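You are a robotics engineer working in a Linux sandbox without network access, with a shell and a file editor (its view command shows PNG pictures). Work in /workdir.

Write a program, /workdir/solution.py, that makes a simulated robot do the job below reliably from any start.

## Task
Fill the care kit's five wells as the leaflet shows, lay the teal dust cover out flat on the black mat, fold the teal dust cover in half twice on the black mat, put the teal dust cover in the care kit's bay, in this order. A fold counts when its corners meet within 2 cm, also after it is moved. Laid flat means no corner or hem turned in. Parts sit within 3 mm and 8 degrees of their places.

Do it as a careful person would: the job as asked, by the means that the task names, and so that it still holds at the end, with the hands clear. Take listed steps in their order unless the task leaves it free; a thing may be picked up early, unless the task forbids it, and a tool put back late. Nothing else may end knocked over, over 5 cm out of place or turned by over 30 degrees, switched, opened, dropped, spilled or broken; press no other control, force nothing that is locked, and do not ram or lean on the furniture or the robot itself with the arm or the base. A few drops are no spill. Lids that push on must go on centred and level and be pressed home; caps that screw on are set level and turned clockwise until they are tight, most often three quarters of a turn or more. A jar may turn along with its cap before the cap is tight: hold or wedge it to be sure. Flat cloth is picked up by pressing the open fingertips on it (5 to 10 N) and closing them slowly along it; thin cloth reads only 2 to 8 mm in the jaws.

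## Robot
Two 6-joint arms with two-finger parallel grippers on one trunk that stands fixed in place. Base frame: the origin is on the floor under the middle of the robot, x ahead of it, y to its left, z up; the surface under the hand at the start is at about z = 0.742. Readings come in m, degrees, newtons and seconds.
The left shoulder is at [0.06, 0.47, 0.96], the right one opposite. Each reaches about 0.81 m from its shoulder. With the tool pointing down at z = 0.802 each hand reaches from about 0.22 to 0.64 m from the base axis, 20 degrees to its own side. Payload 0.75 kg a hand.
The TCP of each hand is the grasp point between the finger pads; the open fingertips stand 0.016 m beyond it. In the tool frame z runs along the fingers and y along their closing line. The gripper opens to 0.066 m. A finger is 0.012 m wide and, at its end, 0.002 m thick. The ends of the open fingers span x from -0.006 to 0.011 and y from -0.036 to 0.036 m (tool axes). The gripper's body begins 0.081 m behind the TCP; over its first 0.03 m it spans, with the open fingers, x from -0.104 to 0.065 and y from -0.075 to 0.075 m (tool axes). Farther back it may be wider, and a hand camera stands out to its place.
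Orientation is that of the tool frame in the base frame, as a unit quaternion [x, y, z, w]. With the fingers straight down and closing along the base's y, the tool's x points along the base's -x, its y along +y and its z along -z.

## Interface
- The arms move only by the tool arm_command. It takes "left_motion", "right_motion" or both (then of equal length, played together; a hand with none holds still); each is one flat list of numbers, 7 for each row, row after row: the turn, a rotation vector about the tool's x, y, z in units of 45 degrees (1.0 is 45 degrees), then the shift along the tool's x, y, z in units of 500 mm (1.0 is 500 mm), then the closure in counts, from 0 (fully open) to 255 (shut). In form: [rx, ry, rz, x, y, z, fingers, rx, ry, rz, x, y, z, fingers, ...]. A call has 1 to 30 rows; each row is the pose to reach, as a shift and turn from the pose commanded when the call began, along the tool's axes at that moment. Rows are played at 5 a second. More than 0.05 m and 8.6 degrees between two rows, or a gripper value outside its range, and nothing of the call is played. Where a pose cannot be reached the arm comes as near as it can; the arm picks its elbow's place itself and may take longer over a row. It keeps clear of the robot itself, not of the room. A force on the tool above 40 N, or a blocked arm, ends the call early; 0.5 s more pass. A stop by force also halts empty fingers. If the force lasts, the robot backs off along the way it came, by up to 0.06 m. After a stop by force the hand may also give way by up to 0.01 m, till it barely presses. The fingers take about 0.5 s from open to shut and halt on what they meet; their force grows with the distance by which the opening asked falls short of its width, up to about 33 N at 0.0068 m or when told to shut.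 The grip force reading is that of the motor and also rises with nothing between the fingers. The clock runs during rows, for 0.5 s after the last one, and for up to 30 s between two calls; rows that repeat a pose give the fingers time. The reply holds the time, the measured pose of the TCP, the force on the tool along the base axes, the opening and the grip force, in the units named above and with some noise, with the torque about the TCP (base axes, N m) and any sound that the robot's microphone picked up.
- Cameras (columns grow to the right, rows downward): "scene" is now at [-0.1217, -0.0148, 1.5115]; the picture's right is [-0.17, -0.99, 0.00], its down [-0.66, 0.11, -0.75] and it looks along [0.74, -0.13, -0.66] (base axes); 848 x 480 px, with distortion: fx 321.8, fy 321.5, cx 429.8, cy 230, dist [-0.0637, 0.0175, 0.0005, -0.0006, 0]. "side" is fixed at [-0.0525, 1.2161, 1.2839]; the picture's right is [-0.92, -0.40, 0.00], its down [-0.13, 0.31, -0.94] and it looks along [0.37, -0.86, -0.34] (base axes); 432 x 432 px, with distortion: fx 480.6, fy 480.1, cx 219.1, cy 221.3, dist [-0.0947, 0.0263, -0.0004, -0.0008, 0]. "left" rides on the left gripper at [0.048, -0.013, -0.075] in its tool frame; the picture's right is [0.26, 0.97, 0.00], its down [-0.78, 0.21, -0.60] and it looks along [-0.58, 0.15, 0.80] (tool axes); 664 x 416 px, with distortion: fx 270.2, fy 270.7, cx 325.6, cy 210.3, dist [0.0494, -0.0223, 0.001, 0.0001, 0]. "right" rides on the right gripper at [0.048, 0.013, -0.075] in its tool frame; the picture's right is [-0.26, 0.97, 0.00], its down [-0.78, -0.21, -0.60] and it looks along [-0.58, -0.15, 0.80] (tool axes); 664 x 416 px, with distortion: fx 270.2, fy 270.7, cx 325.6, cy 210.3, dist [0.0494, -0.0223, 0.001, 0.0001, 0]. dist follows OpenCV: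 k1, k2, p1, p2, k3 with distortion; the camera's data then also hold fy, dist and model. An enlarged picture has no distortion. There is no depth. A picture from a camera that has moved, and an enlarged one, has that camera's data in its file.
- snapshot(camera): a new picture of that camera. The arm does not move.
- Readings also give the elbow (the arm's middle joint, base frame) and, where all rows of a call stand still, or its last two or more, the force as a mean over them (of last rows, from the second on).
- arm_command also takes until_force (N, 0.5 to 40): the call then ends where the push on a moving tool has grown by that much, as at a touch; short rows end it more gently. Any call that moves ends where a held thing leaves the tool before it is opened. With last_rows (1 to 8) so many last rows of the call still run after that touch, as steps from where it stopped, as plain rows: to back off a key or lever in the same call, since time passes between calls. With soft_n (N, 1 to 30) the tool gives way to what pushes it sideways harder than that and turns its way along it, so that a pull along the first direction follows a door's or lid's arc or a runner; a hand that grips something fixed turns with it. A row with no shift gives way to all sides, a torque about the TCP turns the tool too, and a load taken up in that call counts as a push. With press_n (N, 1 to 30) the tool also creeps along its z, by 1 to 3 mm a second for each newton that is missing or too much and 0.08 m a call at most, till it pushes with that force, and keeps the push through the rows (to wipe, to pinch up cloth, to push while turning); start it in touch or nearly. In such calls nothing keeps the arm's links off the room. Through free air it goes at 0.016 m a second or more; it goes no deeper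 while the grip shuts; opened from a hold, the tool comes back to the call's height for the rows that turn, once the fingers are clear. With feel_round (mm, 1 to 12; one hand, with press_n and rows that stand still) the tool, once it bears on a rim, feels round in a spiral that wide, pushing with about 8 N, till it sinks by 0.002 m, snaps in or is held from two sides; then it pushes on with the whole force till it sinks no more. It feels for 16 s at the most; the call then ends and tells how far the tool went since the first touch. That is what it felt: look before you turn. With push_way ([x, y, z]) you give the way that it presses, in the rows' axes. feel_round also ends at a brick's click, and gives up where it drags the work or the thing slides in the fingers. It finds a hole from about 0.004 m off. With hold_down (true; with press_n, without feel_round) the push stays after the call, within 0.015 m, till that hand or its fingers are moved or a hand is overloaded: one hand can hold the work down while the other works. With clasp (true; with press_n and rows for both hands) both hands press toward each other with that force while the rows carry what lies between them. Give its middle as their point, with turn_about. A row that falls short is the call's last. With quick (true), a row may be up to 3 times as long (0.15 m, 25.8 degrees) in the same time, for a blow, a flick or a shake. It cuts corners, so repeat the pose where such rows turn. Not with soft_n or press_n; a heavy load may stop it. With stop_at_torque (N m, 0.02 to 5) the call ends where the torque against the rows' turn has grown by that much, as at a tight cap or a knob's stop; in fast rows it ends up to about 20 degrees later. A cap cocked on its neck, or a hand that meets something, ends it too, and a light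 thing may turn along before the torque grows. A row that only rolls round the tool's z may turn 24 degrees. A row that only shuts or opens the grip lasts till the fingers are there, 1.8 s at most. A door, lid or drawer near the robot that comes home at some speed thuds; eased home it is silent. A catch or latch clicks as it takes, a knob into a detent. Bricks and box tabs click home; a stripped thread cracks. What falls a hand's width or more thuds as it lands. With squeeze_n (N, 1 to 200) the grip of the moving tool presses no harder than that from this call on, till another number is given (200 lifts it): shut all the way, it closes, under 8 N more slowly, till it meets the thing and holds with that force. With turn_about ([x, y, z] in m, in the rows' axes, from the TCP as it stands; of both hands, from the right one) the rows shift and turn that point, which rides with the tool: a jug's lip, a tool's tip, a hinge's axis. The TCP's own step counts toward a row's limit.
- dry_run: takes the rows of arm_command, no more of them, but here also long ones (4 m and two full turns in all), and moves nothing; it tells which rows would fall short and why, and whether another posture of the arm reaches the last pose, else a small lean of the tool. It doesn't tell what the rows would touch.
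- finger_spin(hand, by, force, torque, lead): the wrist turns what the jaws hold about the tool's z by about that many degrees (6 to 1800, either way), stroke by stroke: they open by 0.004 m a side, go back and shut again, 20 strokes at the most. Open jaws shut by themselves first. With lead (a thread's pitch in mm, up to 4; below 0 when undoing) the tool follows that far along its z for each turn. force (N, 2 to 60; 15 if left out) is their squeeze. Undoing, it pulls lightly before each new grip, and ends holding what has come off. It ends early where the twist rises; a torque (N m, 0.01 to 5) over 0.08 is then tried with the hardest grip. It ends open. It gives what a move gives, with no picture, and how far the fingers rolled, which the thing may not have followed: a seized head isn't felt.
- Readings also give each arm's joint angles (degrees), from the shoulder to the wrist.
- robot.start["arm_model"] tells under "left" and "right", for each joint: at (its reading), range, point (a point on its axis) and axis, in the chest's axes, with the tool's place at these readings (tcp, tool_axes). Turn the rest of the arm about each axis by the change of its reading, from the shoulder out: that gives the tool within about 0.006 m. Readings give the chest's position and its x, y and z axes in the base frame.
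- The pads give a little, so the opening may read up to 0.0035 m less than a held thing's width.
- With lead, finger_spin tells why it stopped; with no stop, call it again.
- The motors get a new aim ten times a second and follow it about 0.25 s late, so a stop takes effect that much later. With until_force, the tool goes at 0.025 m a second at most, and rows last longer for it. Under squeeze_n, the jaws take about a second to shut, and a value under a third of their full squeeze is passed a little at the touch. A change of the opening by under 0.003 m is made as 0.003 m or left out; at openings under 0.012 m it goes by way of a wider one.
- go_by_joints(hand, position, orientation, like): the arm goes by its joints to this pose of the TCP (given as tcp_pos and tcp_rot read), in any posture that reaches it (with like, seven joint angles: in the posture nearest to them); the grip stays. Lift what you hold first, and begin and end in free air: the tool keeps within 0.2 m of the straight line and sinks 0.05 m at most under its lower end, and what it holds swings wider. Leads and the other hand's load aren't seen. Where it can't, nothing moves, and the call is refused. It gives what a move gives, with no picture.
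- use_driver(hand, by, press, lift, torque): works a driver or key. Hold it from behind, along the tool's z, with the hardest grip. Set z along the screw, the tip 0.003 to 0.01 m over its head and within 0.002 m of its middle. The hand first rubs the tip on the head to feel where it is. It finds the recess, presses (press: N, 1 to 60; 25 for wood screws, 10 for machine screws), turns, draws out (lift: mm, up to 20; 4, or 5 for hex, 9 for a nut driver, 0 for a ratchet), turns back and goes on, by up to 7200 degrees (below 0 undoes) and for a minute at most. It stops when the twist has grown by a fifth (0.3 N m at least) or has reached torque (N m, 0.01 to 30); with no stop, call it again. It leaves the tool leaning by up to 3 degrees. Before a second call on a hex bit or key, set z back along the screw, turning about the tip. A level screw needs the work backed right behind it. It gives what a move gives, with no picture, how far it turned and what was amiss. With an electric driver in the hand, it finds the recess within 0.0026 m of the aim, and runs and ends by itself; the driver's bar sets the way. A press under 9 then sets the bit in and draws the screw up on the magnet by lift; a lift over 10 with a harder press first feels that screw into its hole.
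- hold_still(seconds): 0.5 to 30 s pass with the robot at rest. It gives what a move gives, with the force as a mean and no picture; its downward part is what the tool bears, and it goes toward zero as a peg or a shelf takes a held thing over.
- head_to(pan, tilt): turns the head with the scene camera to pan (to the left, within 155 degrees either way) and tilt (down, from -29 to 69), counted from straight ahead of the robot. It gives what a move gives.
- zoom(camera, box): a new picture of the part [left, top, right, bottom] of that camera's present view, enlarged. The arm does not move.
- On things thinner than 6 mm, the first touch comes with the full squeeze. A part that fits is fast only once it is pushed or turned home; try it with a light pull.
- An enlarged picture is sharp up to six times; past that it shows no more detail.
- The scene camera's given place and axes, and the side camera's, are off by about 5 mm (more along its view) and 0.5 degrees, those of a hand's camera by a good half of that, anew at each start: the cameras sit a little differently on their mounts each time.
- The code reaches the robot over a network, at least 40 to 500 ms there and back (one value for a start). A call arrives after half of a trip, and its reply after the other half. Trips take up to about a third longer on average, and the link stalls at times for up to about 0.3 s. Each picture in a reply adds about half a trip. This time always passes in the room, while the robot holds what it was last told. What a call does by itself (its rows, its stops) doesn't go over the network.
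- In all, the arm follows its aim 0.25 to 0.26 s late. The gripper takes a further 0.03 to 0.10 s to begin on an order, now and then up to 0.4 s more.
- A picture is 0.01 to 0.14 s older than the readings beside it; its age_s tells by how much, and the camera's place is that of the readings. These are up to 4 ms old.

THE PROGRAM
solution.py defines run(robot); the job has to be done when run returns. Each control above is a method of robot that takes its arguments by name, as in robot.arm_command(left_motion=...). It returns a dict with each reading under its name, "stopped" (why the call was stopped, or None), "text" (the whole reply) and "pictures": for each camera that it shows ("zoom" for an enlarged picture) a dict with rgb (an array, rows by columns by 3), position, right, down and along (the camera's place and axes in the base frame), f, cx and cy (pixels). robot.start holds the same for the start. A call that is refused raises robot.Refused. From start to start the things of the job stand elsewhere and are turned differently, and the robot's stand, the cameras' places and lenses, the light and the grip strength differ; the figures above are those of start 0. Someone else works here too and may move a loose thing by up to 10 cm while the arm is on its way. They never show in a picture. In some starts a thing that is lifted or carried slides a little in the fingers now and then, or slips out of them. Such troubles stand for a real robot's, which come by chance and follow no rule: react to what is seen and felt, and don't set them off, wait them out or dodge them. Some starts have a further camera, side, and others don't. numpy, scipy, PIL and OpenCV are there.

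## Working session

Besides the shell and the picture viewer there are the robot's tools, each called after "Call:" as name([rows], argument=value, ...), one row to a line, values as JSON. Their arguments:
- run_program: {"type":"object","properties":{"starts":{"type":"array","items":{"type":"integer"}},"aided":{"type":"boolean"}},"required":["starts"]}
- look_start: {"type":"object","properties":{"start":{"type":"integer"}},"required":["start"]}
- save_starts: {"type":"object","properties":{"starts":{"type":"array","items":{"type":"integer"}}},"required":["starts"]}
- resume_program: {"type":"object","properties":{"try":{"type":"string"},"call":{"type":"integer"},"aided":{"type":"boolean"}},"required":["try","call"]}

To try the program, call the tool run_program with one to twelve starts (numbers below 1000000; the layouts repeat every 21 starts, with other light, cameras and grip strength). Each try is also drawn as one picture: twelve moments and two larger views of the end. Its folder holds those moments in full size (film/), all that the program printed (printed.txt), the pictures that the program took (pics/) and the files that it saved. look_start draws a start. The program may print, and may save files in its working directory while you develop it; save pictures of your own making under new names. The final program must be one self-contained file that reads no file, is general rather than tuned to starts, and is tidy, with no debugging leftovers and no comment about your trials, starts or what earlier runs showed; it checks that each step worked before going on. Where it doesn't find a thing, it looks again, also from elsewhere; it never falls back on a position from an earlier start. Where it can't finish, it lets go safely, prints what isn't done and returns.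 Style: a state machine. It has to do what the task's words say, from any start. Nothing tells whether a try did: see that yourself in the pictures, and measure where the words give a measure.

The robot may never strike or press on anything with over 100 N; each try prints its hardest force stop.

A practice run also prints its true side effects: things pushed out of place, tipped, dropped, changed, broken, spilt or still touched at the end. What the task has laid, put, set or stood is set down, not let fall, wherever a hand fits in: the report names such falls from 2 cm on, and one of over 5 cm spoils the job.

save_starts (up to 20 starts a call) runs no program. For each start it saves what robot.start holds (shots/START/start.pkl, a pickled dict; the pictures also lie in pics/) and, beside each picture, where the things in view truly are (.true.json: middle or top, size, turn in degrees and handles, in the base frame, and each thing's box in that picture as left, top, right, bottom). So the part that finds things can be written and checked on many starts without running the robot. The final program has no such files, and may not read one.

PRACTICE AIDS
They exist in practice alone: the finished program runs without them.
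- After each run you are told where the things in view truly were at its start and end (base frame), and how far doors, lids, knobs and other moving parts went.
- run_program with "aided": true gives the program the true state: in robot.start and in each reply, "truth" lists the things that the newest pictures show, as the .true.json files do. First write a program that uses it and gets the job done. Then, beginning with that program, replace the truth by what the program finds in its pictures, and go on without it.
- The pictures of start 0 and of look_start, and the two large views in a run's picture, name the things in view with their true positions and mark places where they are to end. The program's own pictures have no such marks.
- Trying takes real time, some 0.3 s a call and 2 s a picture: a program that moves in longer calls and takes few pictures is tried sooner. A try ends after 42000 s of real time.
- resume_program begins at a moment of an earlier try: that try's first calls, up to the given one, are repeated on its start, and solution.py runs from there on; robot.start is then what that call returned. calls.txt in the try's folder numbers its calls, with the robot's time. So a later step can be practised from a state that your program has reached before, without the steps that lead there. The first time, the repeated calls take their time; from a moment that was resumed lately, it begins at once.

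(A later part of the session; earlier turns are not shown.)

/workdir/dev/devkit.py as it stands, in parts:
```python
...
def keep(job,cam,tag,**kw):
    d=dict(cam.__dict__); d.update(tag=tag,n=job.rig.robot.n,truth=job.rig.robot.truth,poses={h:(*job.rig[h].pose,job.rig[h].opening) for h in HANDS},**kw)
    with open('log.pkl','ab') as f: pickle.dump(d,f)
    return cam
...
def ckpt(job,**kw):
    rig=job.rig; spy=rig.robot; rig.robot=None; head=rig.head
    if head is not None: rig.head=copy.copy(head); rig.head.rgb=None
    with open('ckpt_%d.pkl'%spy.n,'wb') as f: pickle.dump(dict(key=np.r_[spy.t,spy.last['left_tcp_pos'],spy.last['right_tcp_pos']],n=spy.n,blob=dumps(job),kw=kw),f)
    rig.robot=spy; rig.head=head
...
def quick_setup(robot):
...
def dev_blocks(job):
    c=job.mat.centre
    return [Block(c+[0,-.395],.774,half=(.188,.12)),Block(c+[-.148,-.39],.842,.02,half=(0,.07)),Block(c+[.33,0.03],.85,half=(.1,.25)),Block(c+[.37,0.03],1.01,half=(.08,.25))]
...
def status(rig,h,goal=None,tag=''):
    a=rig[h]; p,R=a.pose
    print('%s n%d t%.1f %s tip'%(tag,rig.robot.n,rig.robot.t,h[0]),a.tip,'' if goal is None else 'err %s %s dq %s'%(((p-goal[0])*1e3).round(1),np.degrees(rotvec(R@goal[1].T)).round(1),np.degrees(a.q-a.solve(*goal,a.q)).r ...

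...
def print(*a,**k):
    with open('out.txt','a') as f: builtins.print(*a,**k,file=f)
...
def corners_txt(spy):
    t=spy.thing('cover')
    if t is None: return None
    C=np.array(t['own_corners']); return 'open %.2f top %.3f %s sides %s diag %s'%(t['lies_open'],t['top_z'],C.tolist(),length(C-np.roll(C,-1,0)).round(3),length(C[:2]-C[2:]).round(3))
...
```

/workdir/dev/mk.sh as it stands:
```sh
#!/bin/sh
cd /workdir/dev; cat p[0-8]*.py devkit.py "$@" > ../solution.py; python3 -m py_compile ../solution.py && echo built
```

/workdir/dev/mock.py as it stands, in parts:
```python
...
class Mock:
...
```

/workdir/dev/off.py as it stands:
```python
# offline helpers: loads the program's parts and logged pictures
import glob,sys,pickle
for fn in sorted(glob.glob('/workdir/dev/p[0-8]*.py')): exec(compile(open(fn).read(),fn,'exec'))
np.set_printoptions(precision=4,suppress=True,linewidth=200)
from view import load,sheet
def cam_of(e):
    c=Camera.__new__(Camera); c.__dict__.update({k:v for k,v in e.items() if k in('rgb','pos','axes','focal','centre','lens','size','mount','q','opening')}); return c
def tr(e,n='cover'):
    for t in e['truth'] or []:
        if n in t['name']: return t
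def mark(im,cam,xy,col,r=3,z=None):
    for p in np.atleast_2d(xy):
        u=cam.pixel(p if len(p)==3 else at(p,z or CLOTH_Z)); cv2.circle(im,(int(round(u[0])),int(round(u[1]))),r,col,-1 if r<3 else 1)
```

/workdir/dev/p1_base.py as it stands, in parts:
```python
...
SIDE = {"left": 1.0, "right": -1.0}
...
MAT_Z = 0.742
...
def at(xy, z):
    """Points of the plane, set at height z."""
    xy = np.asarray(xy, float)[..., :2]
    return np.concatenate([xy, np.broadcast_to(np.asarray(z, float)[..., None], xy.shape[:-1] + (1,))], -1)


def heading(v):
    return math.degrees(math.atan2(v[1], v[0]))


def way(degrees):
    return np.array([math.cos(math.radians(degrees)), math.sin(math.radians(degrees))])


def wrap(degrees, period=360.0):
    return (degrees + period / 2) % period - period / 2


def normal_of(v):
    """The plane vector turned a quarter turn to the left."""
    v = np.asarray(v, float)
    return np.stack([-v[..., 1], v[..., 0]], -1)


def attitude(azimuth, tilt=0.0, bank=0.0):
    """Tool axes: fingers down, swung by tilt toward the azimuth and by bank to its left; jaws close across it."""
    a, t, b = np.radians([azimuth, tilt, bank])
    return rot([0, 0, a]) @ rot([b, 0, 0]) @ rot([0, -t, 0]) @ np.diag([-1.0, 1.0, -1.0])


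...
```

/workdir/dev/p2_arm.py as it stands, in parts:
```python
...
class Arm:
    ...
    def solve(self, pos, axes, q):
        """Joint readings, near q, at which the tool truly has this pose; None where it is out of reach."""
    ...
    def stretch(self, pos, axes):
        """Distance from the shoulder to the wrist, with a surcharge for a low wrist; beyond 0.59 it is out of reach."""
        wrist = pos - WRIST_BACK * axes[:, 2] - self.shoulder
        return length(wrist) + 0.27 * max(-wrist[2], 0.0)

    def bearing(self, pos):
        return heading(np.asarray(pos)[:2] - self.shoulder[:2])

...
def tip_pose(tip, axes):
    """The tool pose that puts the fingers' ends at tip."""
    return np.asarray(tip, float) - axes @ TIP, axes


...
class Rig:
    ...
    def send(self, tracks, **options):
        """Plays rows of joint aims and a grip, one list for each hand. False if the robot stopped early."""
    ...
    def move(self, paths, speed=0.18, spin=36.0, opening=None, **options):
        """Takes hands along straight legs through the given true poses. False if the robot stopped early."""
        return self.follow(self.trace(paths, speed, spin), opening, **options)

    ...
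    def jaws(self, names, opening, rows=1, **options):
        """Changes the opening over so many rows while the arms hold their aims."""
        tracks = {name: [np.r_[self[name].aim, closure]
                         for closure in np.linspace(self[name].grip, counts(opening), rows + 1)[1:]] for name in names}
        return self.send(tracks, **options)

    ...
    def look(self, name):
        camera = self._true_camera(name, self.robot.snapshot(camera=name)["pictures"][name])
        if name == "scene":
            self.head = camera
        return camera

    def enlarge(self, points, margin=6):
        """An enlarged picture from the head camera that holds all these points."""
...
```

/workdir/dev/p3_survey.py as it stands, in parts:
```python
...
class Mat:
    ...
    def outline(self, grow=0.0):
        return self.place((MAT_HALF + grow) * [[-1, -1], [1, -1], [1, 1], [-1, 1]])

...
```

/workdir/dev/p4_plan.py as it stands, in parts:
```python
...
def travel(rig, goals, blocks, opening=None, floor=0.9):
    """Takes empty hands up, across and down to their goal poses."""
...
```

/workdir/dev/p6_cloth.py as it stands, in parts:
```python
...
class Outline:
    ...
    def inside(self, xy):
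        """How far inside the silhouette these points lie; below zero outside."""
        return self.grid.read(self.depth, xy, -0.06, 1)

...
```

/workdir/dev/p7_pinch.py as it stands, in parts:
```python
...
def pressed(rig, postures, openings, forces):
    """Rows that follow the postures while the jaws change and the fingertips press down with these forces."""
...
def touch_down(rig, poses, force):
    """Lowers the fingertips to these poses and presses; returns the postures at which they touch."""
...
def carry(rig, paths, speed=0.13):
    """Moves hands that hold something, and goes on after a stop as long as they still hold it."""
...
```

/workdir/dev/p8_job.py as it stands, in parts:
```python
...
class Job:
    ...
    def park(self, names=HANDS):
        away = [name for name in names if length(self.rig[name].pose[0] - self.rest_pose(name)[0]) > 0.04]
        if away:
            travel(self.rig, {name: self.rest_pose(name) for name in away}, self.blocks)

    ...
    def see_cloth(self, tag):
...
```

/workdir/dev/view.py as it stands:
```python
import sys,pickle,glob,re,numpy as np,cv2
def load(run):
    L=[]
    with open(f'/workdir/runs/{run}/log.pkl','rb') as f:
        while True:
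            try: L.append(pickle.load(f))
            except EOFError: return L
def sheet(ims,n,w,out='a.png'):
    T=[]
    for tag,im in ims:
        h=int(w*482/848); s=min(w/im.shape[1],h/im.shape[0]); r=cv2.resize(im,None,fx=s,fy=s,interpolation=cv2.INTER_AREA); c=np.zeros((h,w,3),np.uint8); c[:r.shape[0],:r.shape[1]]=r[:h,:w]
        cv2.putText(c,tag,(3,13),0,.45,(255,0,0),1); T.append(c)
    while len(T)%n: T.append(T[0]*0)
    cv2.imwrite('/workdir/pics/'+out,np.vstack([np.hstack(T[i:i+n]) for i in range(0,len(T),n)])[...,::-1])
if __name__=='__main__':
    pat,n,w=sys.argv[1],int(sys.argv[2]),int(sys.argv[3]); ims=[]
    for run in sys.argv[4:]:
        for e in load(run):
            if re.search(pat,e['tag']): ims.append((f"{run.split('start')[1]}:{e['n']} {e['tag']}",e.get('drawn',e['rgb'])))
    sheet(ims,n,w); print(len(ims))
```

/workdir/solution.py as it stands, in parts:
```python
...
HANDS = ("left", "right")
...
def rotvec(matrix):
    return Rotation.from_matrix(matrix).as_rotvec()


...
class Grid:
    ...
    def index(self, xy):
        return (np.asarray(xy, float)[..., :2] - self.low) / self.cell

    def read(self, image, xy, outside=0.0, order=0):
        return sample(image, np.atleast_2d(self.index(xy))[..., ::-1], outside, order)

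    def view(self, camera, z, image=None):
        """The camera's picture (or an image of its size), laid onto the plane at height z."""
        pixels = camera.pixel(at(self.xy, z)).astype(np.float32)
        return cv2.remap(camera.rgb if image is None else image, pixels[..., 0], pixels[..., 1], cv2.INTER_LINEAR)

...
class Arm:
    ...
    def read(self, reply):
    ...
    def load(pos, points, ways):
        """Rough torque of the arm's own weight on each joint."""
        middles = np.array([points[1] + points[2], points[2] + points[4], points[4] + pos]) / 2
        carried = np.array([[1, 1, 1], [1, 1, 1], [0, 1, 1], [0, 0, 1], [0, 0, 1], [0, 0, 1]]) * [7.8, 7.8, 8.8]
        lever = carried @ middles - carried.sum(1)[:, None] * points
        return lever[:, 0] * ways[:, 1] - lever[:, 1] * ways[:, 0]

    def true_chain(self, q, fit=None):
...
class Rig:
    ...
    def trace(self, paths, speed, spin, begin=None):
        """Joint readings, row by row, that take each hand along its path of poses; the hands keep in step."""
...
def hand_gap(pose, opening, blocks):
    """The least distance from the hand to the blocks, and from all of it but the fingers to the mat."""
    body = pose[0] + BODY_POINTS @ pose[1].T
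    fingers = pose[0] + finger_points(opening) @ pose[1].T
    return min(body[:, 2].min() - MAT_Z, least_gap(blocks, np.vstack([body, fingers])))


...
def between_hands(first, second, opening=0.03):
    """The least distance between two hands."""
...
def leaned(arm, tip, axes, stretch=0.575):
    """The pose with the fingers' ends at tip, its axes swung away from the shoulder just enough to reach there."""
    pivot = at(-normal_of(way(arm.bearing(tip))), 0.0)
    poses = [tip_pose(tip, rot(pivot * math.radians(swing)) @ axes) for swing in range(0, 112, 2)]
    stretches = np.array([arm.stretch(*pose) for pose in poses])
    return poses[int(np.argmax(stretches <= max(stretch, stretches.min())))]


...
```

Call:
resume_program(try="012_start3", call=82, aided=true)

```text
start 3: the program ran to its end; ended at 295 s after 84 calls; force stops 0; side effects: none; picture: runs/021_start3/film.png
truly, at the start (base frame, m): small grease tub middle [0.44, 0.466, 0.764], turned 74.0 degrees; oil dropper bottle middle [0.327, 0.223, 0.789], turned 61.0 degrees; spare tap tube middle [0.359, 0.294, 0.784], turned -77.0 degrees; push grease gun middle [0.532, 0.251, 0.789], turned 36.0 degrees; fuse vial middle [0.407, 0.275, 0.768], turned -98.0 degrees; teal dust cover middle [0.46, -0.152, 0.767], its own corners [[0.502, -0.112, 0.743], [0.579, -0.156, 0.743], [0.43, -0.1, 0.767], [0.304, -0.143, 0.743]], 20% lying open; black mat top [0.48, -0.08, 0.742], turned -90.0 degrees; care kit's bay top [0.515, -0.475, 0.744], turned -90.0 degrees
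truly, at the end (base frame, m): small grease tub middle [0.44, 0.466, 0.764], turned 74.0 degrees; oil dropper bottle middle [0.327, 0.223, 0.789], turned 61.0 degrees; spare tap tube middle [0.359, 0.294, 0.784], turned -77.0 degrees; push grease gun middle [0.532, 0.251, 0.789], turned 36.0 degrees; fuse vial middle [0.407, 0.275, 0.768], turned -98.0 degrees; teal dust cover middle [0.467, -0.068, 0.744], its own corners [[0.607, 0.101, 0.752], [0.306, 0.139, 0.762], [0.337, -0.295, 0.746], [0.633, -0.271, 0.758]], 93% lying open; black mat top [0.48, -0.08, 0.742], turned -90.0 degrees; care kit's bay top [0.515, -0.475, 0.744], turned -90.0 degrees; care kit case middle [0.482, -0.475, 0.757], turned -90.0 degrees; care kit leaflet middle [0.795, 0.004, 0.873], turned -91.0 degrees
```

```bash
cd /workdir; R=$(ls runs | tail -1); cat runs/$R/out.txt | cut -c1-220; python3 dev/view.py 'risen|slid|shut|left' 4 480 $R
```

```text
resumed from (np.float64(0.0027000000000002044), '/workdir/runs/012_start3/ckpt_82.pkl')
SEE flat 84 open 0.97 top 0.758 [[0.596, 0.156, 0.743], [0.296, 0.138, 0.754], [0.334, -0.293, 0.748], [0.636, -0.273, 0.758]] sides [0.301 0.433 0.303 0.431] diag [0.52  0.533] area 0.1341
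--- A left [0.3744 0.1438] [(7, 8, 0), (12, 17, 0), (18, 25, 0)] [(26, 14, 0), (30, 4, 0)]
 pushed n87 t183.6 l tip [0.3745 0.1203 0.7415] err [-1.   0.3 -1.2] [0.3 0.2 0.3] dq [ 0.08  0.18 -0.06 -0.06  0.21  0.4 ] F [-9.5 13.2  3.8] w 0.0391 bank -0.72 tilt 0.18
 risen n88 t185.4 l tip [0.376  0.1056 0.7669] err [-0.2 -0.3 -0.5] [ 0.1 -0.1 -0.1] dq [ 0.08  0.08 -0.03 -0.1  -0.04  0.  ] F [-0.5  1.  -8.8] w 0.0391 bank 0.05 tilt -0.06
 slid n90 t187.3 l tip [0.3773 0.0929 0.7461] err [ 0.6 -1.  -0.3] [ 0.1  0.1 -0.1] dq [ 0.01  0.32 -0.56  0.03  0.4  -0.14] F [-9.5 12.8  4.8] w 0.0391 bank 0.11 tilt 0.12
 shut n93 t190.6 l tip [0.3769 0.1121 0.7479]  F [ 10.6 -14.4  -6.4] w 0.0028 bank -0.28 tilt -0.18
open 0.96 top 0.758 [[0.599, 0.161, 0.743], [0.305, 0.142, 0.755], [0.334, -0.291, 0.748], [0.633, -0.27, 0.758]] sides [0.295 0.434 0.3   0.433] diag [0.524 0.527]
--- B right [ 0.4127 -0.2873] [(7, 8, 20), (10, 12, 35)] [(22, 8, 35), (32, 4, 35)]
 pushed n100 t201.1 r tip [ 0.4113 -0.2644  0.7429] err [-0.2 -1.1  0.1] [-0.1  0.1 -0.1] dq [-0.1  -0.05  0.05 -0.03  0.14  0.07] F [-12.4  -7.8   6.9] w 0.0398 bank 0.91 tilt 0.13
 risen n101 t203.2 r tip [ 0.4112 -0.2616  0.7662] err [-0.1 -0.6 -0.8] [-0.4  0.   0.1] dq [ 0.06  0.04 -0.06 -0.5  -0.15  0.36] F [2.9 1.4 4.5] w 0.0398 bank 34.64 tilt 0.04
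 slid n103 t205.0 r tip [ 0.4104 -0.2394  0.7583] err [ 0.1 -0.3 -0.7] [-0.5 -0.1  0. ] dq [ 0.18 -0.02 -0.08 -0.69 -0.33  0.7 ] F [-11.4  -4.6   6.5] w 0.0398 bank 34.47 tilt -0.03
 shut n106 t208.1 r tip [ 0.4098 -0.254   0.7477]  F [3.9 2.8 4.9] w 0.0 bank 35.22 tilt 0.03
open 0.96 top 0.759 [[0.599, 0.161, 0.743], [0.304, 0.14, 0.758], [0.337, -0.294, 0.748], [0.631, -0.272, 0.759]] sides [0.296 0.435 0.295 0.434] diag [0.525 0.526]
SEE flat 112 open 0.96 top 0.759 [[0.599, 0.161, 0.743], [0.304, 0.14, 0.758], [0.337, -0.294, 0.748], [0.631, -0.272, 0.759]] sides [0.296 0.435 0.295 0.434] diag [0.525 0.526] area 0.1326
--- C left [0.468 0.15 ] [(9, 8, 0), (18, 17, 0), (27, 25, 0)] [(34, 14, 0), (36, 4, 0)]
 pushed n115 t224.9 l tip [0.4695 0.1277 0.7415] err [ 0.1  1.6 -1.3] [0.1 0.1 0.4] dq [-0.13  0.07  0.15 -0.02 -0.04  0.24] F [-14.8  14.2   5.4] w 0.0384 bank -0.87 tilt 0.12
 risen n116 t227.1 l tip [0.4702 0.1028 0.7665] err [-0.6 -0.3 -0.9] [ 0.1  0.  -0.3] dq [ 0.08  0.1  -0.02 -0.05  0.   -0.2 ] F [-16.1  16.7   2.5] w 0.0384 bank 0.09 tilt 0.03
 slid n118 t229.0 l tip [0.4713 0.0931 0.7467] err [ 0.  -1.   0.3] [0.  0.  0.1] dq [ 0.09  0.18 -0.42 -0.04  0.27  0.17] F [-15.2  14.8   5.6] w 0.0384 bank 0.05 tilt -0.00
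 shut n121 t232.3 l tip [0.4698 0.1134 0.7472]  F [ 17.4 -16.7   0.4] w 0.0016 bank -0.25 tilt 0.12
open 0.92 top 0.764 [[0.607, 0.101, 0.753], [0.306, 0.139, 0.762], [0.337, -0.294, 0.748], [0.631, -0.272, 0.759]] sides [0.304 0.434 0.295 0.374] diag [0.478 0.524]
--- D right [ 0.5049 -0.2806] [(10, 6, 30), (15, 12, 30)] [(25, 9, 30), (35, 4, 30)]
 pushed n128 t243.4 r tip [ 0.5046 -0.2616  0.7527] err [ 1.1 -2.8 -0.4] [-0.   0.4 -0.5] dq [-0.38  0.14 -0.18 -0.12  0.25  0.43] F [-14.2  -7.2   8.8] w 0.0384 bank 30.00 tilt 0.36
 risen n129 t244.9 r tip [ 0.5021 -0.25    0.7654] err [-0.7 -1.2  0.2] [-0.   0.4 -0.1] dq [-0.15 -0.01 -0.02 -0.13  0.39  0.29] F [-3.3 -1.1 -9.3] w 0.0384 bank 30.02 tilt 0.42
 slid n131 t246.8 r tip [ 0.5014 -0.2297  0.7566] err [-0.2 -0.8 -0.5] [-0.2  0.1 -0.2] dq [-0.03 -0.03  0.13 -0.15 -0.12  0.26] F [-15.5  -5.6   5.7] w 0.0384 bank 29.84 tilt 0.10
 shut n134 t250.0 r tip [ 0.5016 -0.2457  0.7463]  F [1.5 1.  4.2] w 0.0 bank 29.85 tilt 0.14
open 0.93 top 0.764 [[0.607, 0.101, 0.751], [0.306, 0.138, 0.762], [0.337, -0.295, 0.746], [0.633, -0.271, 0.758]] sides [0.303 0.434 0.297 0.373] diag [0.479 0.524]
SEE flat 140 open 0.93 top 0.764 [[0.607, 0.101, 0.751], [0.306, 0.138, 0.762], [0.337, -0.295, 0.746], [0.633, -0.271, 0.758]] sides [0.303 0.434 0.297 0.373] diag [0.479 0.524] area 0.1277
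--- E left [0.4321 0.1181] [(5, 8, 0), (8, 17, 0), (12, 25, 0)] [(22, 14, 0), (28, 4, 0)]
 pushed n143 t266.7 l tip [0.4301 0.0953 0.7414] err [-1.   1.1 -1.4] [0.3 0.2 0.3] dq [ 0.01  0.1   0.1  -0.05  0.16  0.32] F [-12.8  15.6   5.3] w 0.038 bank -0.72 tilt 0.23
 risen n144 t268.6 l tip [0.4306 0.0854 0.7685] err [-0.4 -0.7  1.1] [-0.2 -0.  -0.2] dq [ 0.05 -0.15  0.08  0.08 -0.06 -0.18] F [-0.4  1.5 -7.5] w 0.0407 bank -0.15 tilt -0.05
 slid n146 t270.7 l tip [0.4301 0.07   0.7467] err [-0.2 -0.2  0.3] [-0.1 -0.  -0. ] dq [ 0.01 -0.09  0.12  0.06 -0.09 -0.05] F [-13.3  15.    3.6] w 0.0407 bank -0.08 tilt -0.00
 shut n149 t274.0 l tip [0.4304 0.0898 0.7464]  F [ 14.8 -16.6  -5.8] w 0.0 bank 0.18 tilt 0.03
open 0.93 top 0.765 [[0.607, 0.101, 0.752], [0.306, 0.138, 0.762], [0.337, -0.295, 0.746], [0.633, -0.271, 0.758]] sides [0.303 0.434 0.297 0.373] diag [0.479 0.524]
--- F right [ 0.4594 -0.2863] [(8, 10, 0), (16, 24, 0), (28, 38, 0)] [(36, 26, 0), (42, 12, 0)]
 pushed n156 t283.8 r tip [ 0.4585 -0.2641  0.7427] err [ 0.6 -1.6 -0.1] [-0.3  0.2 -0.4] dq [-0.15  0.11 -0.21 -0.23  0.36  0.37] F [-14.1 -11.1   6.5] w 0.0393 bank 0.74 tilt 0.18
 risen n157 t286.4 r tip [ 0.4554 -0.2383  0.7801] err [-1.   0.1 -0.3] [-0.2  0.2 -0.1] dq [ 0.1   0.05 -0.03 -0.07  0.23  0.23] F [-2.  -2.9 -9.3] w 0.0396 bank -0.17 tilt 0.20
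 slid n159 t288.5 r tip [ 0.4562 -0.2243  0.754 ] err [ 0.7  0.2 -0.4] [ 0.   0.1 -0. ] dq [-0.07  0.19 -0.28  0.11  0.16 -0.1 ] F [-12.7  -9.5   4.3] w 0.0396 bank 0.04 tilt 0.11
 shut n162 t291.8 r tip [ 0.4558 -0.2445  0.7544]  F [15.1  9.3 -7. ] w 0.0 bank -0.16 tilt 0.21
open 0.93 top 0.765 [[0.607, 0.101, 0.752], [0.306, 0.139, 0.762], [0.337, -0.295, 0.746], [0.633, -0.271, 0.758]] sides [0.304 0.435 0.297 0.373] diag [0.479 0.524]
492.59425592422485
24
```

View /workdir/pics/a.png

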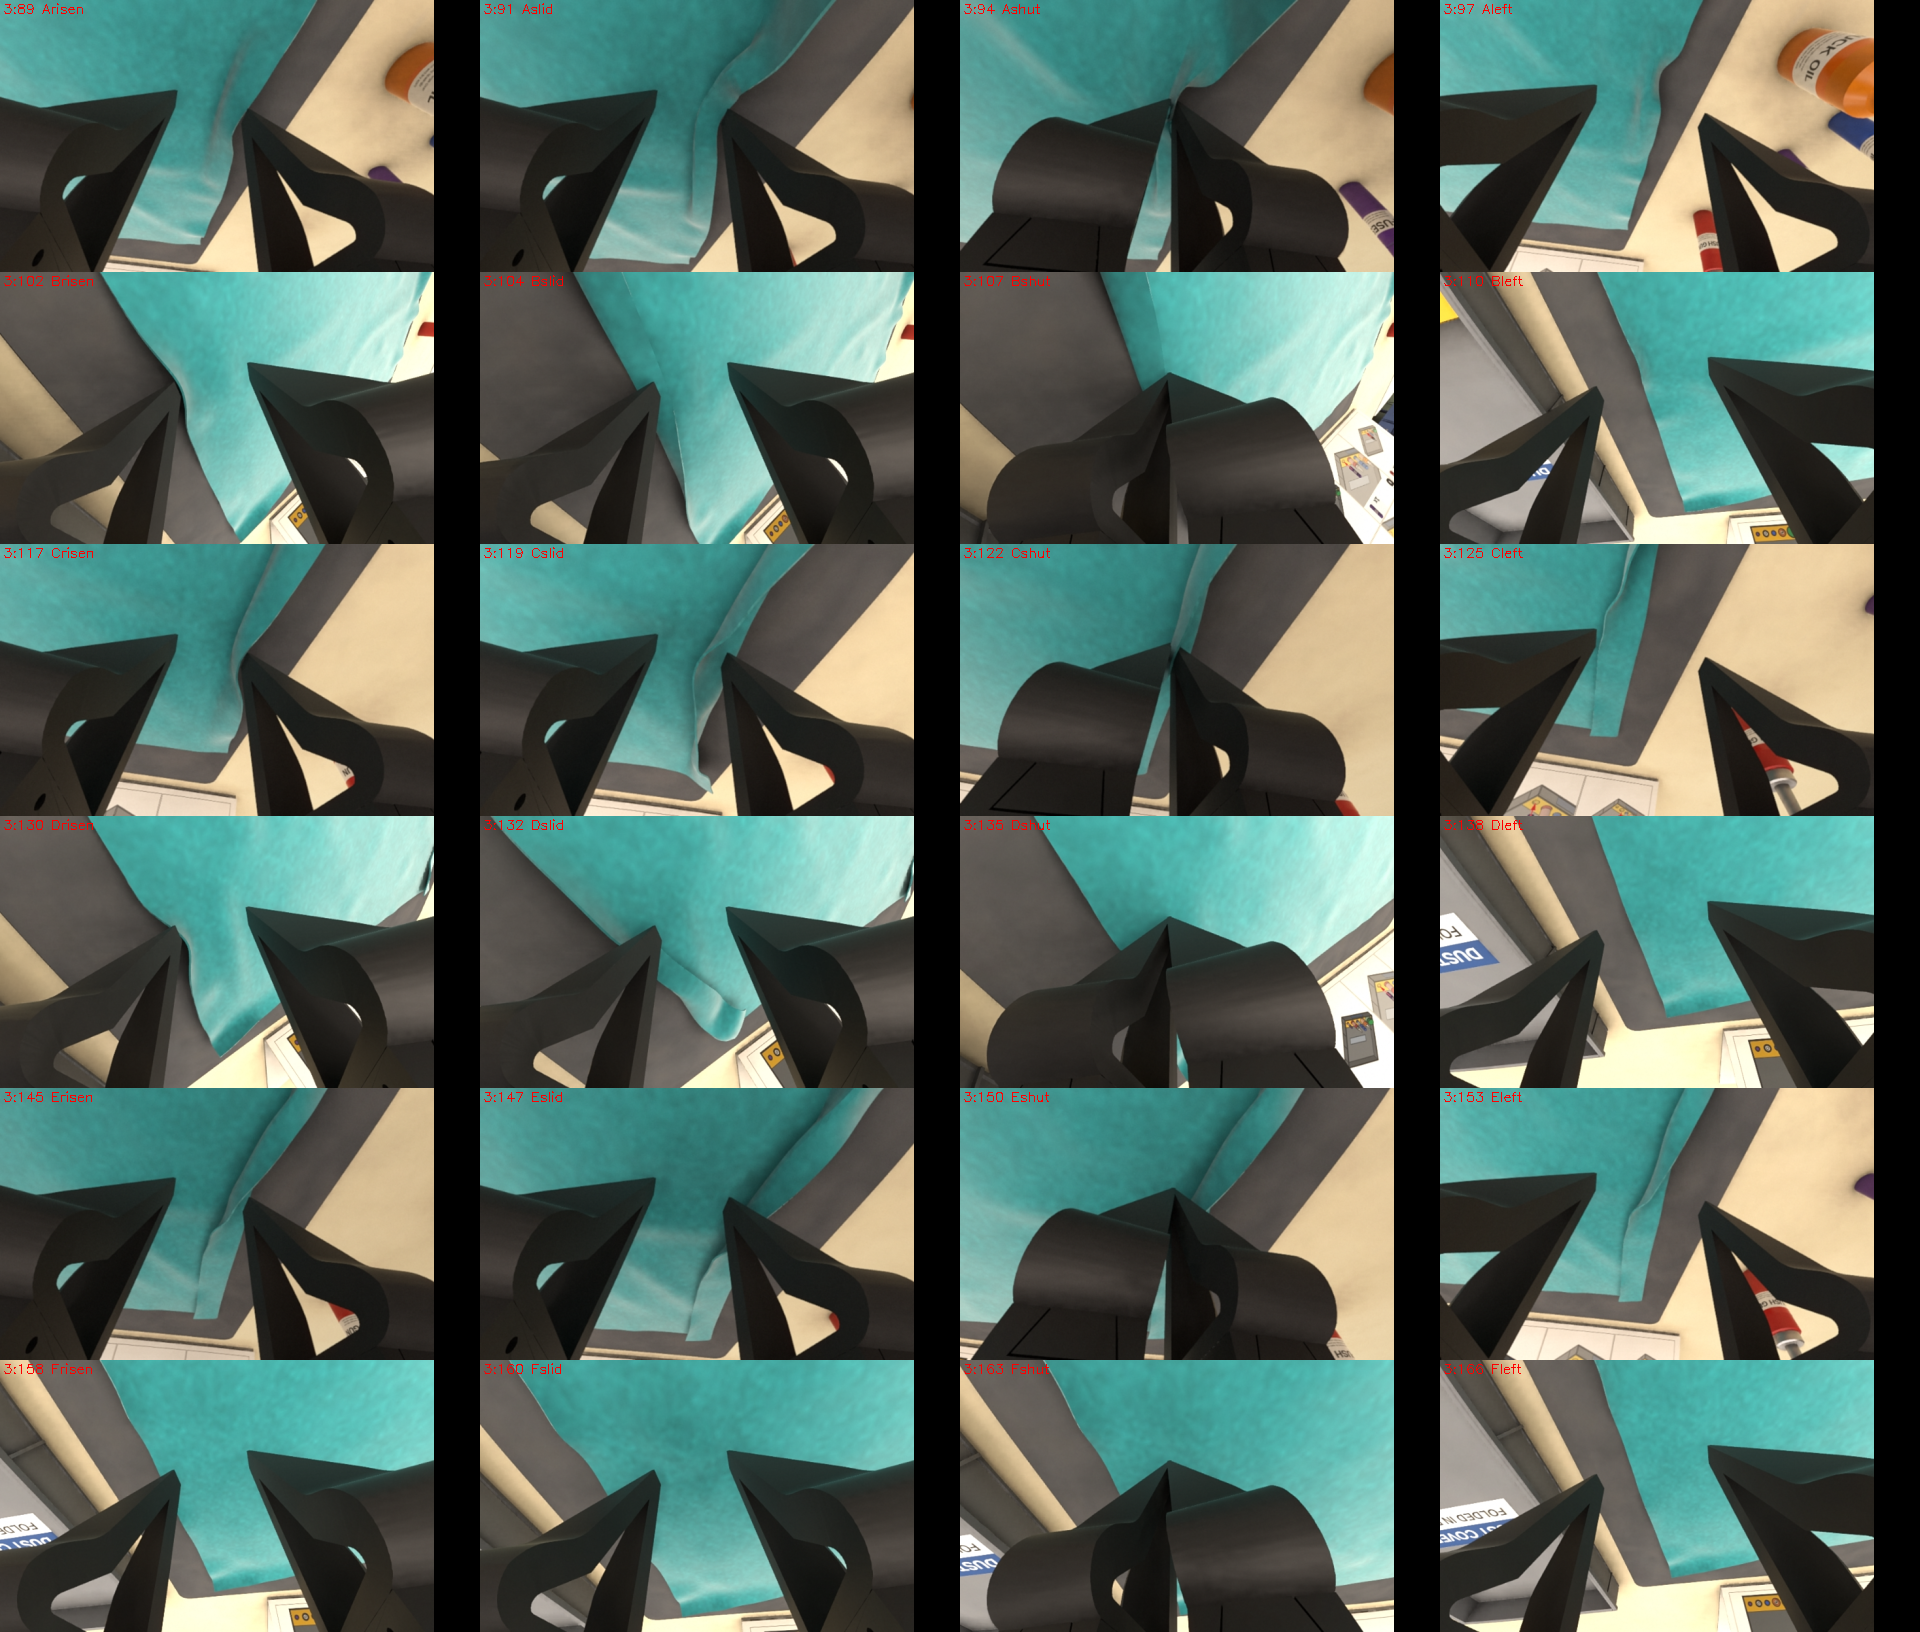

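```bash
cd /workdir/dev
cat > exp12.py <<'EOF'
def edge_of(cloth,point,out):
    st=np.arange(-.05,.05,.0005); return point+out*st[cloth.inside(point+st[:,None]*out)>0].max()
def strip_axes(cloth):
    (cx,cy),(w,h),a=cv2.minAreaRect(cloth.points.astype(np.float32)); u=way(a if w>h else a+90)
    return np.array([cx,cy]),u,max(w,h),min(w,h)
class Page:
    def __init__(s,arm,hem,inward,tilt=0):
        s.hem,s.inward=hem,inward
        s.az=min((heading(inward)-90,heading(inward)+90),key=lambda a:abs(wrap(a-arm.bearing(hem))))
        s.sg=np.sign(way(s.az+90)@inward); s.tilt=tilt
    def pose(s,a,h,w,bank=0.0,side=0):
        axes=attitude(s.az,s.tilt,s.sg*bank)
        return tip_pose(at(s.hem+s.inward*a*1e-3+normal_of(s.inward)*side*1e-3,MAT_Z+h*1e-3+.0004+.005*abs(math.sin(math.radians(s.tilt))))+s.sg*axes[:,1]*w*1e-3/2,axes)
def page(job,name,P,rise,slide,tag,w0=60,push=6):
    rig=job.rig; w=w0-6-push; b0=3.0
    print('---',tag,name,P.hem,P.tilt,rise,slide)
    travel(rig,{name:P.pose(-6,30,w0,b0)},job.blocks,w0*1e-3,floor=.81); keep(job,rig.look(name),tag+'hover')
    post={name:[touch_down(rig,{name:P.pose(-6,0,w0,b0)},4.0)[name]]}
    for k in np.linspace(0,1,5)[1:]: post[name].append(rig[name].solve(*P.pose(-6+(6+push)*k,0,w0-(6+push)*k,b0+k),post[name][-1]))
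    rig.send(pressed(rig,post,{name:w*1e-3},(4.0,2.0))); status(rig,name,P.pose(push,0,w,b0+1),' pushed')
    rig.move({name:[P.pose(a,h,w) for a,h in rise]},speed=.025,spin=25); a,h=rise[-1]; status(rig,name,P.pose(a,h,w),' risen'); keep(job,rig.look(name),tag+'risen')
    rig.move({name:[P.pose(a,h,w) for a,h in slide]},speed=.025,spin=25); a,h=slide[-1]; status(rig,name,P.pose(a,h,w),' slid'); keep(job,rig.look(name),tag+'slid')
    rig.move({name:[P.pose(a+2,h,0)]},speed=.014,opening=0.0); rig.jaws([name],0.0); status(rig,name,None,' shut'); keep(job,rig.look(name),tag+'shut')
    print(corners_txt(rig.robot))
    if .0026<rig[name].opening<.0048: return a+2,h
    rig.move({name:[P.pose(a+2-58,h+2,60)]},speed=.025,opening=.06)
    rig.move({name:[P.pose(a-80,h+2,60),P.pose(a-80,h+50,60)]},speed=.05); print(corners_txt(rig.robot))
def classic(job,name,P,a,h,L,side):
    rig=job.rig; span=L-2*a
    path=[P.pose(a+sh*span,max(r*span,0)+h+4*sh,0,0,side*sh) for sh,r in ((.1,.16),(.35,.38),(.6,.38),(.8,.22))]
    carry(rig,{name:path},.09); keep(job,job.rig.enlarge(at(job.mat.outline(.02),MAT_Z)),'mid')
    carry(rig,{name:[P.pose(a+sh*span,r*span+h+5,0,0,side) for sh,r in ((.95,.07),(1,0))]},.05)
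    print('placed',corners_txt(rig.robot)); keep(job,rig.look(name),'placed')
    e=a+span
    rig.move({name:[P.pose(e,h+6,55,0,side)]},speed=.025,opening=.055); keep(job,rig.look(name),'opened'); print('opened',corners_txt(rig.robot))
    rig.move({name:[P.pose(e+15,h+6,55,0,side),P.pose(e+30,h+4,55,0,side),P.pose(e+30,h+60,55,0,side)]},speed=.04)
    job.park(); job.see_cloth('fold2'); ckpt(job,state='stow'); print('CKPT',rig.robot.n)
def run(robot):
    global JOB
    t0=time.time(); spy,job,rig=quick_setup(robot); JOB=job; job.blocks=dev_blocks(job); rig.look('scene')
    V=[('A',[(8,8),(13,17),(19,25)],[(20,8)],6),('B',[(11,8),(16,17),(23,25)],[(23,8)],10),('C',[(15,8),(19,17),(24,25)],[(24,8)],14),('D',[(8,7),(12,14),(17,20)],[(20,7)],6)]
    name='right' if job.mat.centre[1]<0 else 'left'; arm=rig[name]
    try:
        for tag,rise,slide,push in V:
            job.park(); cloth=job.see_cloth('strip'); mid,u,L,B=strip_axes(cloth); u=-u*np.sign(u[1])*SIDE[name]; n=normal_of(u); ends=[]
            for sg in (-1,1):
                p=mid+sg*u*(L/2-.05); p=(edge_of(cloth,p+n*B/2,n)+edge_of(cloth,p-n*B/2,-n))/2; ends.append(edge_of(cloth,p+sg*u*.04,sg*u))
            P=Page(arm,ends[0],u); L=(ends[1]-ends[0])@u*1e3; side=(ends[1]-ends[0])@n*1e3; print('ends',ends,L,side)
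            for P.tilt in range(0,42,2):
                if max(arm.stretch(*P.pose(*x)) for x in ((L+10,8,55),(L+10,70,55),(0,0,60),(L*.6,170,0)))<.592: break
            got=page(job,name,P,rise,slide,tag,push=push)
            if got: classic(job,name,P,*got,L,side); break
    except Exception:
        import traceback; print(traceback.format_exc())
    print(time.time()-t0)
EOF
./mk.sh exp12.py
```

```text
built
```

Call:
resume_program(try="015_start3", call=100, aided=true)

```text
start 3: the program ran to its end; ended at 221 s after 6 calls; force stops 0; side effects: kit cover is still touched; picture: runs/022_start3/film.png
truly, at the start (base frame, m): small grease tub middle [0.44, 0.466, 0.764], turned 74.0 degrees; oil dropper bottle middle [0.327, 0.223, 0.789], turned 61.0 degrees; spare tap tube middle [0.359, 0.294, 0.784], turned -77.0 degrees; push grease gun middle [0.532, 0.251, 0.789], turned 36.0 degrees; fuse vial middle [0.407, 0.275, 0.768], turned -98.0 degrees; teal dust cover middle [0.46, -0.152, 0.767], its own corners [[0.502, -0.112, 0.743], [0.579, -0.156, 0.743], [0.43, -0.1, 0.767], [0.304, -0.143, 0.743]], 20% lying open; black mat top [0.48, -0.08, 0.742], turned -90.0 degrees; care kit's bay top [0.515, -0.475, 0.744], turned -90.0 degrees
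truly, at the end (base frame, m): small grease tub middle [0.44, 0.466, 0.764], turned 74.0 degrees; oil dropper bottle middle [0.327, 0.223, 0.789], turned 61.0 degrees; spare tap tube middle [0.359, 0.294, 0.784], turned -77.0 degrees; push grease gun middle [0.532, 0.251, 0.789], turned 36.0 degrees; fuse vial middle [0.407, 0.275, 0.768], turned -98.0 degrees; teal dust cover middle [0.457, -0.086, 0.746], its own corners [[0.309, 0.09, 0.743], [0.317, 0.089, 0.76], [0.497, -0.307, 0.754], [0.496, -0.3, 0.743]], 48% lying open; black mat top [0.48, -0.08, 0.742], turned -90.0 degrees; care kit's bay top [0.515, -0.475, 0.744], turned -90.0 degrees; care kit case middle [0.482, -0.475, 0.757], turned -90.0 degrees; care kit leaflet middle [0.795, 0.004, 0.873], turned -91.0 degrees
```

```bash
cd /workdir; R=$(ls runs | tail -1); cat runs/$R/out.txt | cut -c1-220; python3 dev/view.py '.' 5 400 $R
```

```text
resumed from (np.float64(0.002900000000000127), '/workdir/runs/015_start3/ckpt_100.pkl')
SEE strip 102 open 0.48 top 0.760 [[0.309, 0.09, 0.743], [0.317, 0.089, 0.76], [0.497, -0.308, 0.755], [0.496, -0.3, 0.743]] sides [0.019 0.436 0.014 0.433] diag [0.44  0.429] area 0.0667
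ends [array([ 0.5521, -0.2826]), array([0.382 , 0.1189])] 436.05028462409985 -5.000000000000049
--- A right [ 0.5521 -0.2826] 40 [(8, 8), (13, 17), (19, 25)] [(20, 8)]
 pushed n106 t220.9 r tip [ 0.541  -0.256   0.7482] err [ 0.9 -0.8  0.9] [-0.2 -0.2  0.1] dq [-0.1  -0.09 -0.02  0.38 -0.01 -0.74] F [2.2 2.  0.5] w 0.0478 bank 3.73 tilt -40.04
Traceback (most recent call last):
  File "solution.py", line 1542, in run
    got=page(job,name,P,rise,slide,tag,push=push)
  File "solution.py", line 1512, in page
    rig.move({name:[P.pose(a,h,w) for a,h in rise]},speed=.025,spin=25); a,h=rise[-1]; status(rig,name,P.pose(a,h,w),' risen'); keep(job,rig.look(name),tag+'risen')
    ~~~~~~~~^^^^^^^^^^^^^^^^^^^^^^^^^^^^^^^^^^^^^^^^^^^^^^^^^^^^^^^^^^^
  File "solution.py", line 420, in move
    return self.follow(self.trace(paths, speed, spin), opening, **options)
                       ~~~~~~~~~~^^^^^^^^^^^^^^^^^^^^
  File "solution.py", line 405, in trace
    raise Trouble(f"the {name} hand cannot reach {np.round(pose[0], 3)}")
<run_path>.Trouble: the right hand cannot reach [ 0.533 -0.258  0.766]

43.40359663963318
2
```

```bash
cd /workdir/dev; cat mock.py | head -80; cat mock9.py
```

```text
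# kinematic stand-in for the robot, to catch errors and reach problems offline
from off import *
import traceback
def hook(*a): pass
import off; off.hook=hook
class Mock:
    class Refused(Exception): pass
    def __init__(s,n):
        s.start=pickle.load(open(f'/workdir/shots/{n}/start.pkl','rb')); s.A={h:Arm(h,s.start) for h in HANDS}; s.t=0; s.n=0
        s.q={h:s.A[h].q.copy() for h in HANDS}; s.aim={h:s.q[h].copy() for h in HANDS}; s.w={h:.066 for h in HANDS}; s.held=.002; s.trace=[]
        for a in s.A.values(): a.fit=np.zeros(20)
    def reply(s):
        r=dict(stopped=None,t=s.t); s.n+=1
        for h in HANDS:
            r[h+'_joint angles']=np.insert(np.degrees(s.q[h]),2,0); r[h+'_tcp_pos']=s.A[h].chain(s.q[h])[0]; r[h+'_width']=s.w[h]; r[h+'_wrist_force']=[0,0,0]; r[h+'_gripper_force']=0
        return r
    def step(s,h,aim):
        s.aim[h]=aim; sag,trail=s.A[h].play(aim); s.q[h]=np.clip(s.q[h],aim+sag-trail,aim+sag+trail)
    def ik(s,h,pos,R,q):
        a=s.A[h]; q=q.copy()
        for _ in range(30):
            p,ax,pts,ways=a.chain(q); e=np.r_[pos-p,rotvec(R@ax.T)]
            if abs(e).max()<1e-7: return q
            q+=np.linalg.solve(a.jacobian(p,pts,ways).T@a.jacobian(p,pts,ways)+1e-9*np.eye(6),a.jacobian(p,pts,ways).T@e)
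        raise RuntimeError('ik')
    def arm_command(s,left_motion=None,right_motion=None,**k):
        M={h:np.reshape(m,(-1,7)) for h,m in(('left',left_motion),('right',right_motion)) if m is not None}
        base={h:s.A[h].chain(s.aim[h])[:2] for h in M}; n=len(next(iter(M.values()))); assert n<=30 and all(len(m)==n for m in M.values())
        for i in range(n):
            for h,m in M.items():
                p,R=base[h]; P=p+R@m[i,3:6]*.5; Q=R@rot(np.radians(m[i,:3]*45)); p0,R0=s.A[h].chain(s.aim[h])[:2]
                assert length(P-p0)<=.05 and np.degrees(length(rotvec(R0.T@Q)))<=8.6 and 0<=m[i,6]<=255
                s.step(h,s.ik(h,P,Q,s.aim[h])); s.w[h]=max(.066*(1-m[i,6]/255),s.held)
            s.trace.append({h:s.q[h].copy() for h in HANDS})
        s.t+=.2*n+.8; return s.reply()
    def go_by_joints(s,hand,position,orientation,like):
        s.step(hand,np.radians(np.array(like)[JOINTS])); s.t+=2; return s.reply()
    def hold_still(s,seconds): s.t+=seconds; return s.reply()
def top_camera(poly,c):
    f=900; cam=Camera(dict(rgb=np.zeros((482,848,3),np.uint8),position=[.48,c,1.75],right=[0,-1,0],down=[-1,0,0],along=[0,0,-1],f=f,cx=424,cy=241))
    im=np.full((482,848,3),70,np.uint8); cv2.fillPoly(im,[np.round(cam.pixel(at(poly,CLOTH_Z))).astype(np.int32)],(60,170,170)); cam.rgb=im; return cam
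def rect(x0,x1,y0,y1): return np.array([[x0,y0],[x1,y0],[x1,y1],[x0,y1]])
def make(n,c):
    m=Mock(n); job=Job(m); rig=job.rig
    for h in HANDS: rig[h].fit=np.zeros(20); rig.jump(h,rig[h].posture(*job.rest_pose(h)))
    job.mat=Mat([.48,c],0); cc=job.mat.centre; job.bay=cc+[.035,-.395]
    job.blocks=[Block(cc+[0,-.395],.774,half=(.188,.12)),Block(cc+[-.148,-.39],.842,.02,half=(0,.07)),Block(cc+[.33,0.03],.85,half=(.1,.25)),Block(cc+[.37,0.03],1.01,half=(.08,.25))]
    return m,job
if __name__=='__main__':
  for style in ('across','perp'):
   off.PARAMS.update(style=style,closing='rows' if style=='across' else 'shift')
   for c in (.12,.07,-.08,-.18):
    m,job=make(0,c); y=c-.015*np.sign(c)+.005; S={}
    def see(tag):
        if tag=='inspect': S['k']=S.get('k',0)+1
        k=S['k']
        if tag=='inspect' and k==1: P=np.array([[.35,c+.03],[.35,c-.03],[.5,c-.07],[.6,c],[.45,c+.04]])
        elif tag=='inspect' and k==2: P=np.array([[.58,c+.26],[.35,c+.1],[.4,c+.02],[.35,c-.08],[.58,c-.22]]); P=np.array([[.58,c+.26],[.35,c-.085],[.58,c-.22]]) if style=='across' else np.array([[.58,c+.26],[.35,c+.125],[.58,c-.22]])
        elif tag=='inspect': P=rect(.305,.605,y-.21,y+.21)
        elif tag[:4]=='tail':
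            d=job.direction; S['t']=S.get('t',0)+1
            if tag=='tail': S['tail']=job.rig[job.holder].tip[:2]-d*(.33 if S['t']==1 else .44)
            t=S['tail']; P=np.array([t,t+d*.1+normal_of(d)*.07,t+d*.25,t+d*.1-normal_of(d)*.07])
        elif tag=='fold1': P=rect(.305,.455,y-.21,y+.21)
        else: P=rect(.305,.455,*sorted([y,y-.21*np.sign(c)]))
        job.cloth=find_cloth(top_camera(P,c)); return job.cloth
    job.see_cloth=see; state='inspect'; seq=[]
    try:
        while state:
            k0=len(m.trace); s0=state; state=getattr(job,state)()
            g=min([hand_gap(m.A[h].chain(r[h])[:2],.03,job.blocks[1:]) for r in m.trace[k0::3] for h in HANDS]+[1]); b=min([between_hands(*[m.A[h].chain(r[h])[:2] for h in HANDS]) for r in m.trace[k0::3]]+[1])
            seq.append('%s(%.0f g%.0f b%.0f)'%(s0,m.t,g*1e3,b*1e3))
    except Exception: traceback.print_exc(limit=-4)
    print(style,c,*seq)
from mock import *
import off
exec(open('exp9.py').read(),off.__dict__)
off.shot=lambda *a:None; off.corners_txt=lambda *a:''; off.status=lambda *a:None; off.keep=lambda *a:None; off.JOB=None
def hook(kind,*a):
    if kind=='hover':
        for h,p in a[1].items(): print('  PINCH',h,'cost %.2f'%p.cost,p.point,'az %.0f tilt %.0f'%(p.azimuth,p.tilt))
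off.hook=hook
for c in (.12,.07,-.08,-.18):
    m,job=make(0,c); job.rig.look=lambda n:None; s=-np.sign(c); print('=====',c)
    def see(tag):
        y=np.clip(-.03,c-.15,c+.15)
        if tag=='flat': P=rect(.31,.61,c-.22,c+.22)
        elif tag in('fold1','strip'):
            phi=s*24; P=rect(-.075,.075,-.22,.22)@np.array([way(phi),way(phi+90)])+[.452,c+np.clip(-.14*s-c,-.01,.01)]
        else: P=rect(.305,.525,y-.075,y+.075)
        job.cloth=find_cloth(top_camera(P,c)); return job.cloth
    job.see_cloth=see
    try:
        for f in (lambda:off.crease1(job),lambda:off.plait(job),lambda:off.fold_back(job,0,1),lambda:off.stow(job)):
            k0=len(m.trace); f()
            g=min([hand_gap(m.A[h].chain(r[h])[:2],.03,job.blocks[1:]) for r in m.trace[k0::2] for h in HANDS]+[1]); b=min([between_hands(*[m.A[h].chain(r[h])[:2] for h in HANDS]) for r in m.trace[k0::2]]+[1])
            print('   t%.0f gap %.0f between %.0f'%(m.t,g*1e3,b*1e3))
    except Exception: traceback.print_exc(limit=-4)
```

```bash
cd /workdir/dev; cat > dry.py <<'EOF'
# dry.py RUN CALL [logrun tag]: plays solution.py's run() on a kinematic stand-in from a checkpoint; pictures come from a log
import sys,pickle,numpy as np,builtins,os,re
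os.makedirs('/tmp/dry',exist_ok=True); os.chdir('/tmp/dry')
G={'__name__':'sol'}; exec(compile(open('/workdir/solution.py').read(),'solution.py','exec'),G); globals().update({k:v for k,v in G.items() if k not in('print',) and not k.startswith('__')})
src=open('/workdir/dev/mock.py').read(); exec(src[src.index('class Mock'):src.index('def top_camera')])
run_,call=sys.argv[1:3]; d=pickle.load(open(f'/workdir/runs/{run_}/ckpt_{call}.pkl','rb')); job=G['loads'](d['blob']); job.kw=d['kw']
m=Mock(int(run_.split('start')[1])%21); m.held=float(os.environ.get('HELD',.0035)); job.rig.robot=m; m.truth=None; m.last={h+'_torque':[0,0,0] for h in HANDS}
for h in HANDS: m.A[h]=job.rig[h]; m.q[h]=job.rig[h].q.copy(); m.aim[h]=job.rig[h].aim.copy()
sys.path.insert(0,'/workdir/dev'); import view
pics=[e for a in sys.argv[3:] for e in view.load(a.split(':')[0]) if re.search(a.split(':')[1],e['tag'])]
def cam_of(e):
    c=G['Camera'].__new__(G['Camera']); c.__dict__.update(e); return c
def enlarge(*a,**k): return cam_of(pics.pop(0) if len(pics)>1 else pics[0])
job.rig.enlarge=enlarge; job.rig.look=lambda n:cam_of(pics[0])
G['quick_setup']=lambda r:(m,job,job.rig); G['print']=builtins.print; G['keep']=lambda j,c,*a,**k:c; G['corners_txt']=lambda s:''; G['ckpt']=lambda *a,**k:None; G['status']=lambda *a,**k:None; G['variant']=lambda t:int(os.environ.get('VAR',0))
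G['run'](m)
g=min([hand_gap(job.rig[h].true_chain(r[h])[:2],.03,job.blocks) for r in m.trace[::2] for h in HANDS]+[1]); b=min([between_hands(*[job.rig[h].true_chain(r[h])[:2] for h in HANDS]) for r in m.trace[::2]]+[1])
print('sim t %.0f calls %d gap %.0f between %.0f minq5 %.2f'%(m.t,m.n,g*1e3,b*1e3,min(abs(r[h][4]) for r in m.trace for h in HANDS)))
EOF
python3 - <<'EOF'
import re
s=open('exp12.py').read()
s=s.replace("""        return tip_pose(at(s.hem""","""        return leaned(s.arm,at(s.hem""").replace("+s.sg*axes[:,1]*w*1e-3/2,axes)","+s.sg*axes[:,1]*w*1e-3/2,axes,.588)").replace("s.hem,s.inward=hem,inward","s.hem,s.inward,s.arm=hem,inward,arm")
s=re.sub(r"            for P.tilt in range.*\n.*\n","            P.tilt=20; e=P.pose(L-25,10,0); print('lean at end',np.degrees(rotvec(P.pose(0,0,0)[1].T@e[1])))\n",s)
open('exp12.py','w').write(s)
EOF
./mk.sh exp12.py; python3 dry.py 015_start3 100 022_start3:strip
```

```text
built
SEE strip 0  area 0.0667
ends [array([ 0.5521, -0.2826]), array([0.382 , 0.1189])] 436.05028462409985 -5.000000000000049
lean at end [-2.2219 -3.2263  0.8087]
--- A right [ 0.5521 -0.2826] 20 [(8, 8), (13, 17), (19, 25)] [(20, 8)]

placed 
opened 
SEE fold2 13  area 0.0667
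CKPT 13
0.624443769454956
sim t 36 calls 13 gap 34 between 100 minq5 0.44
```

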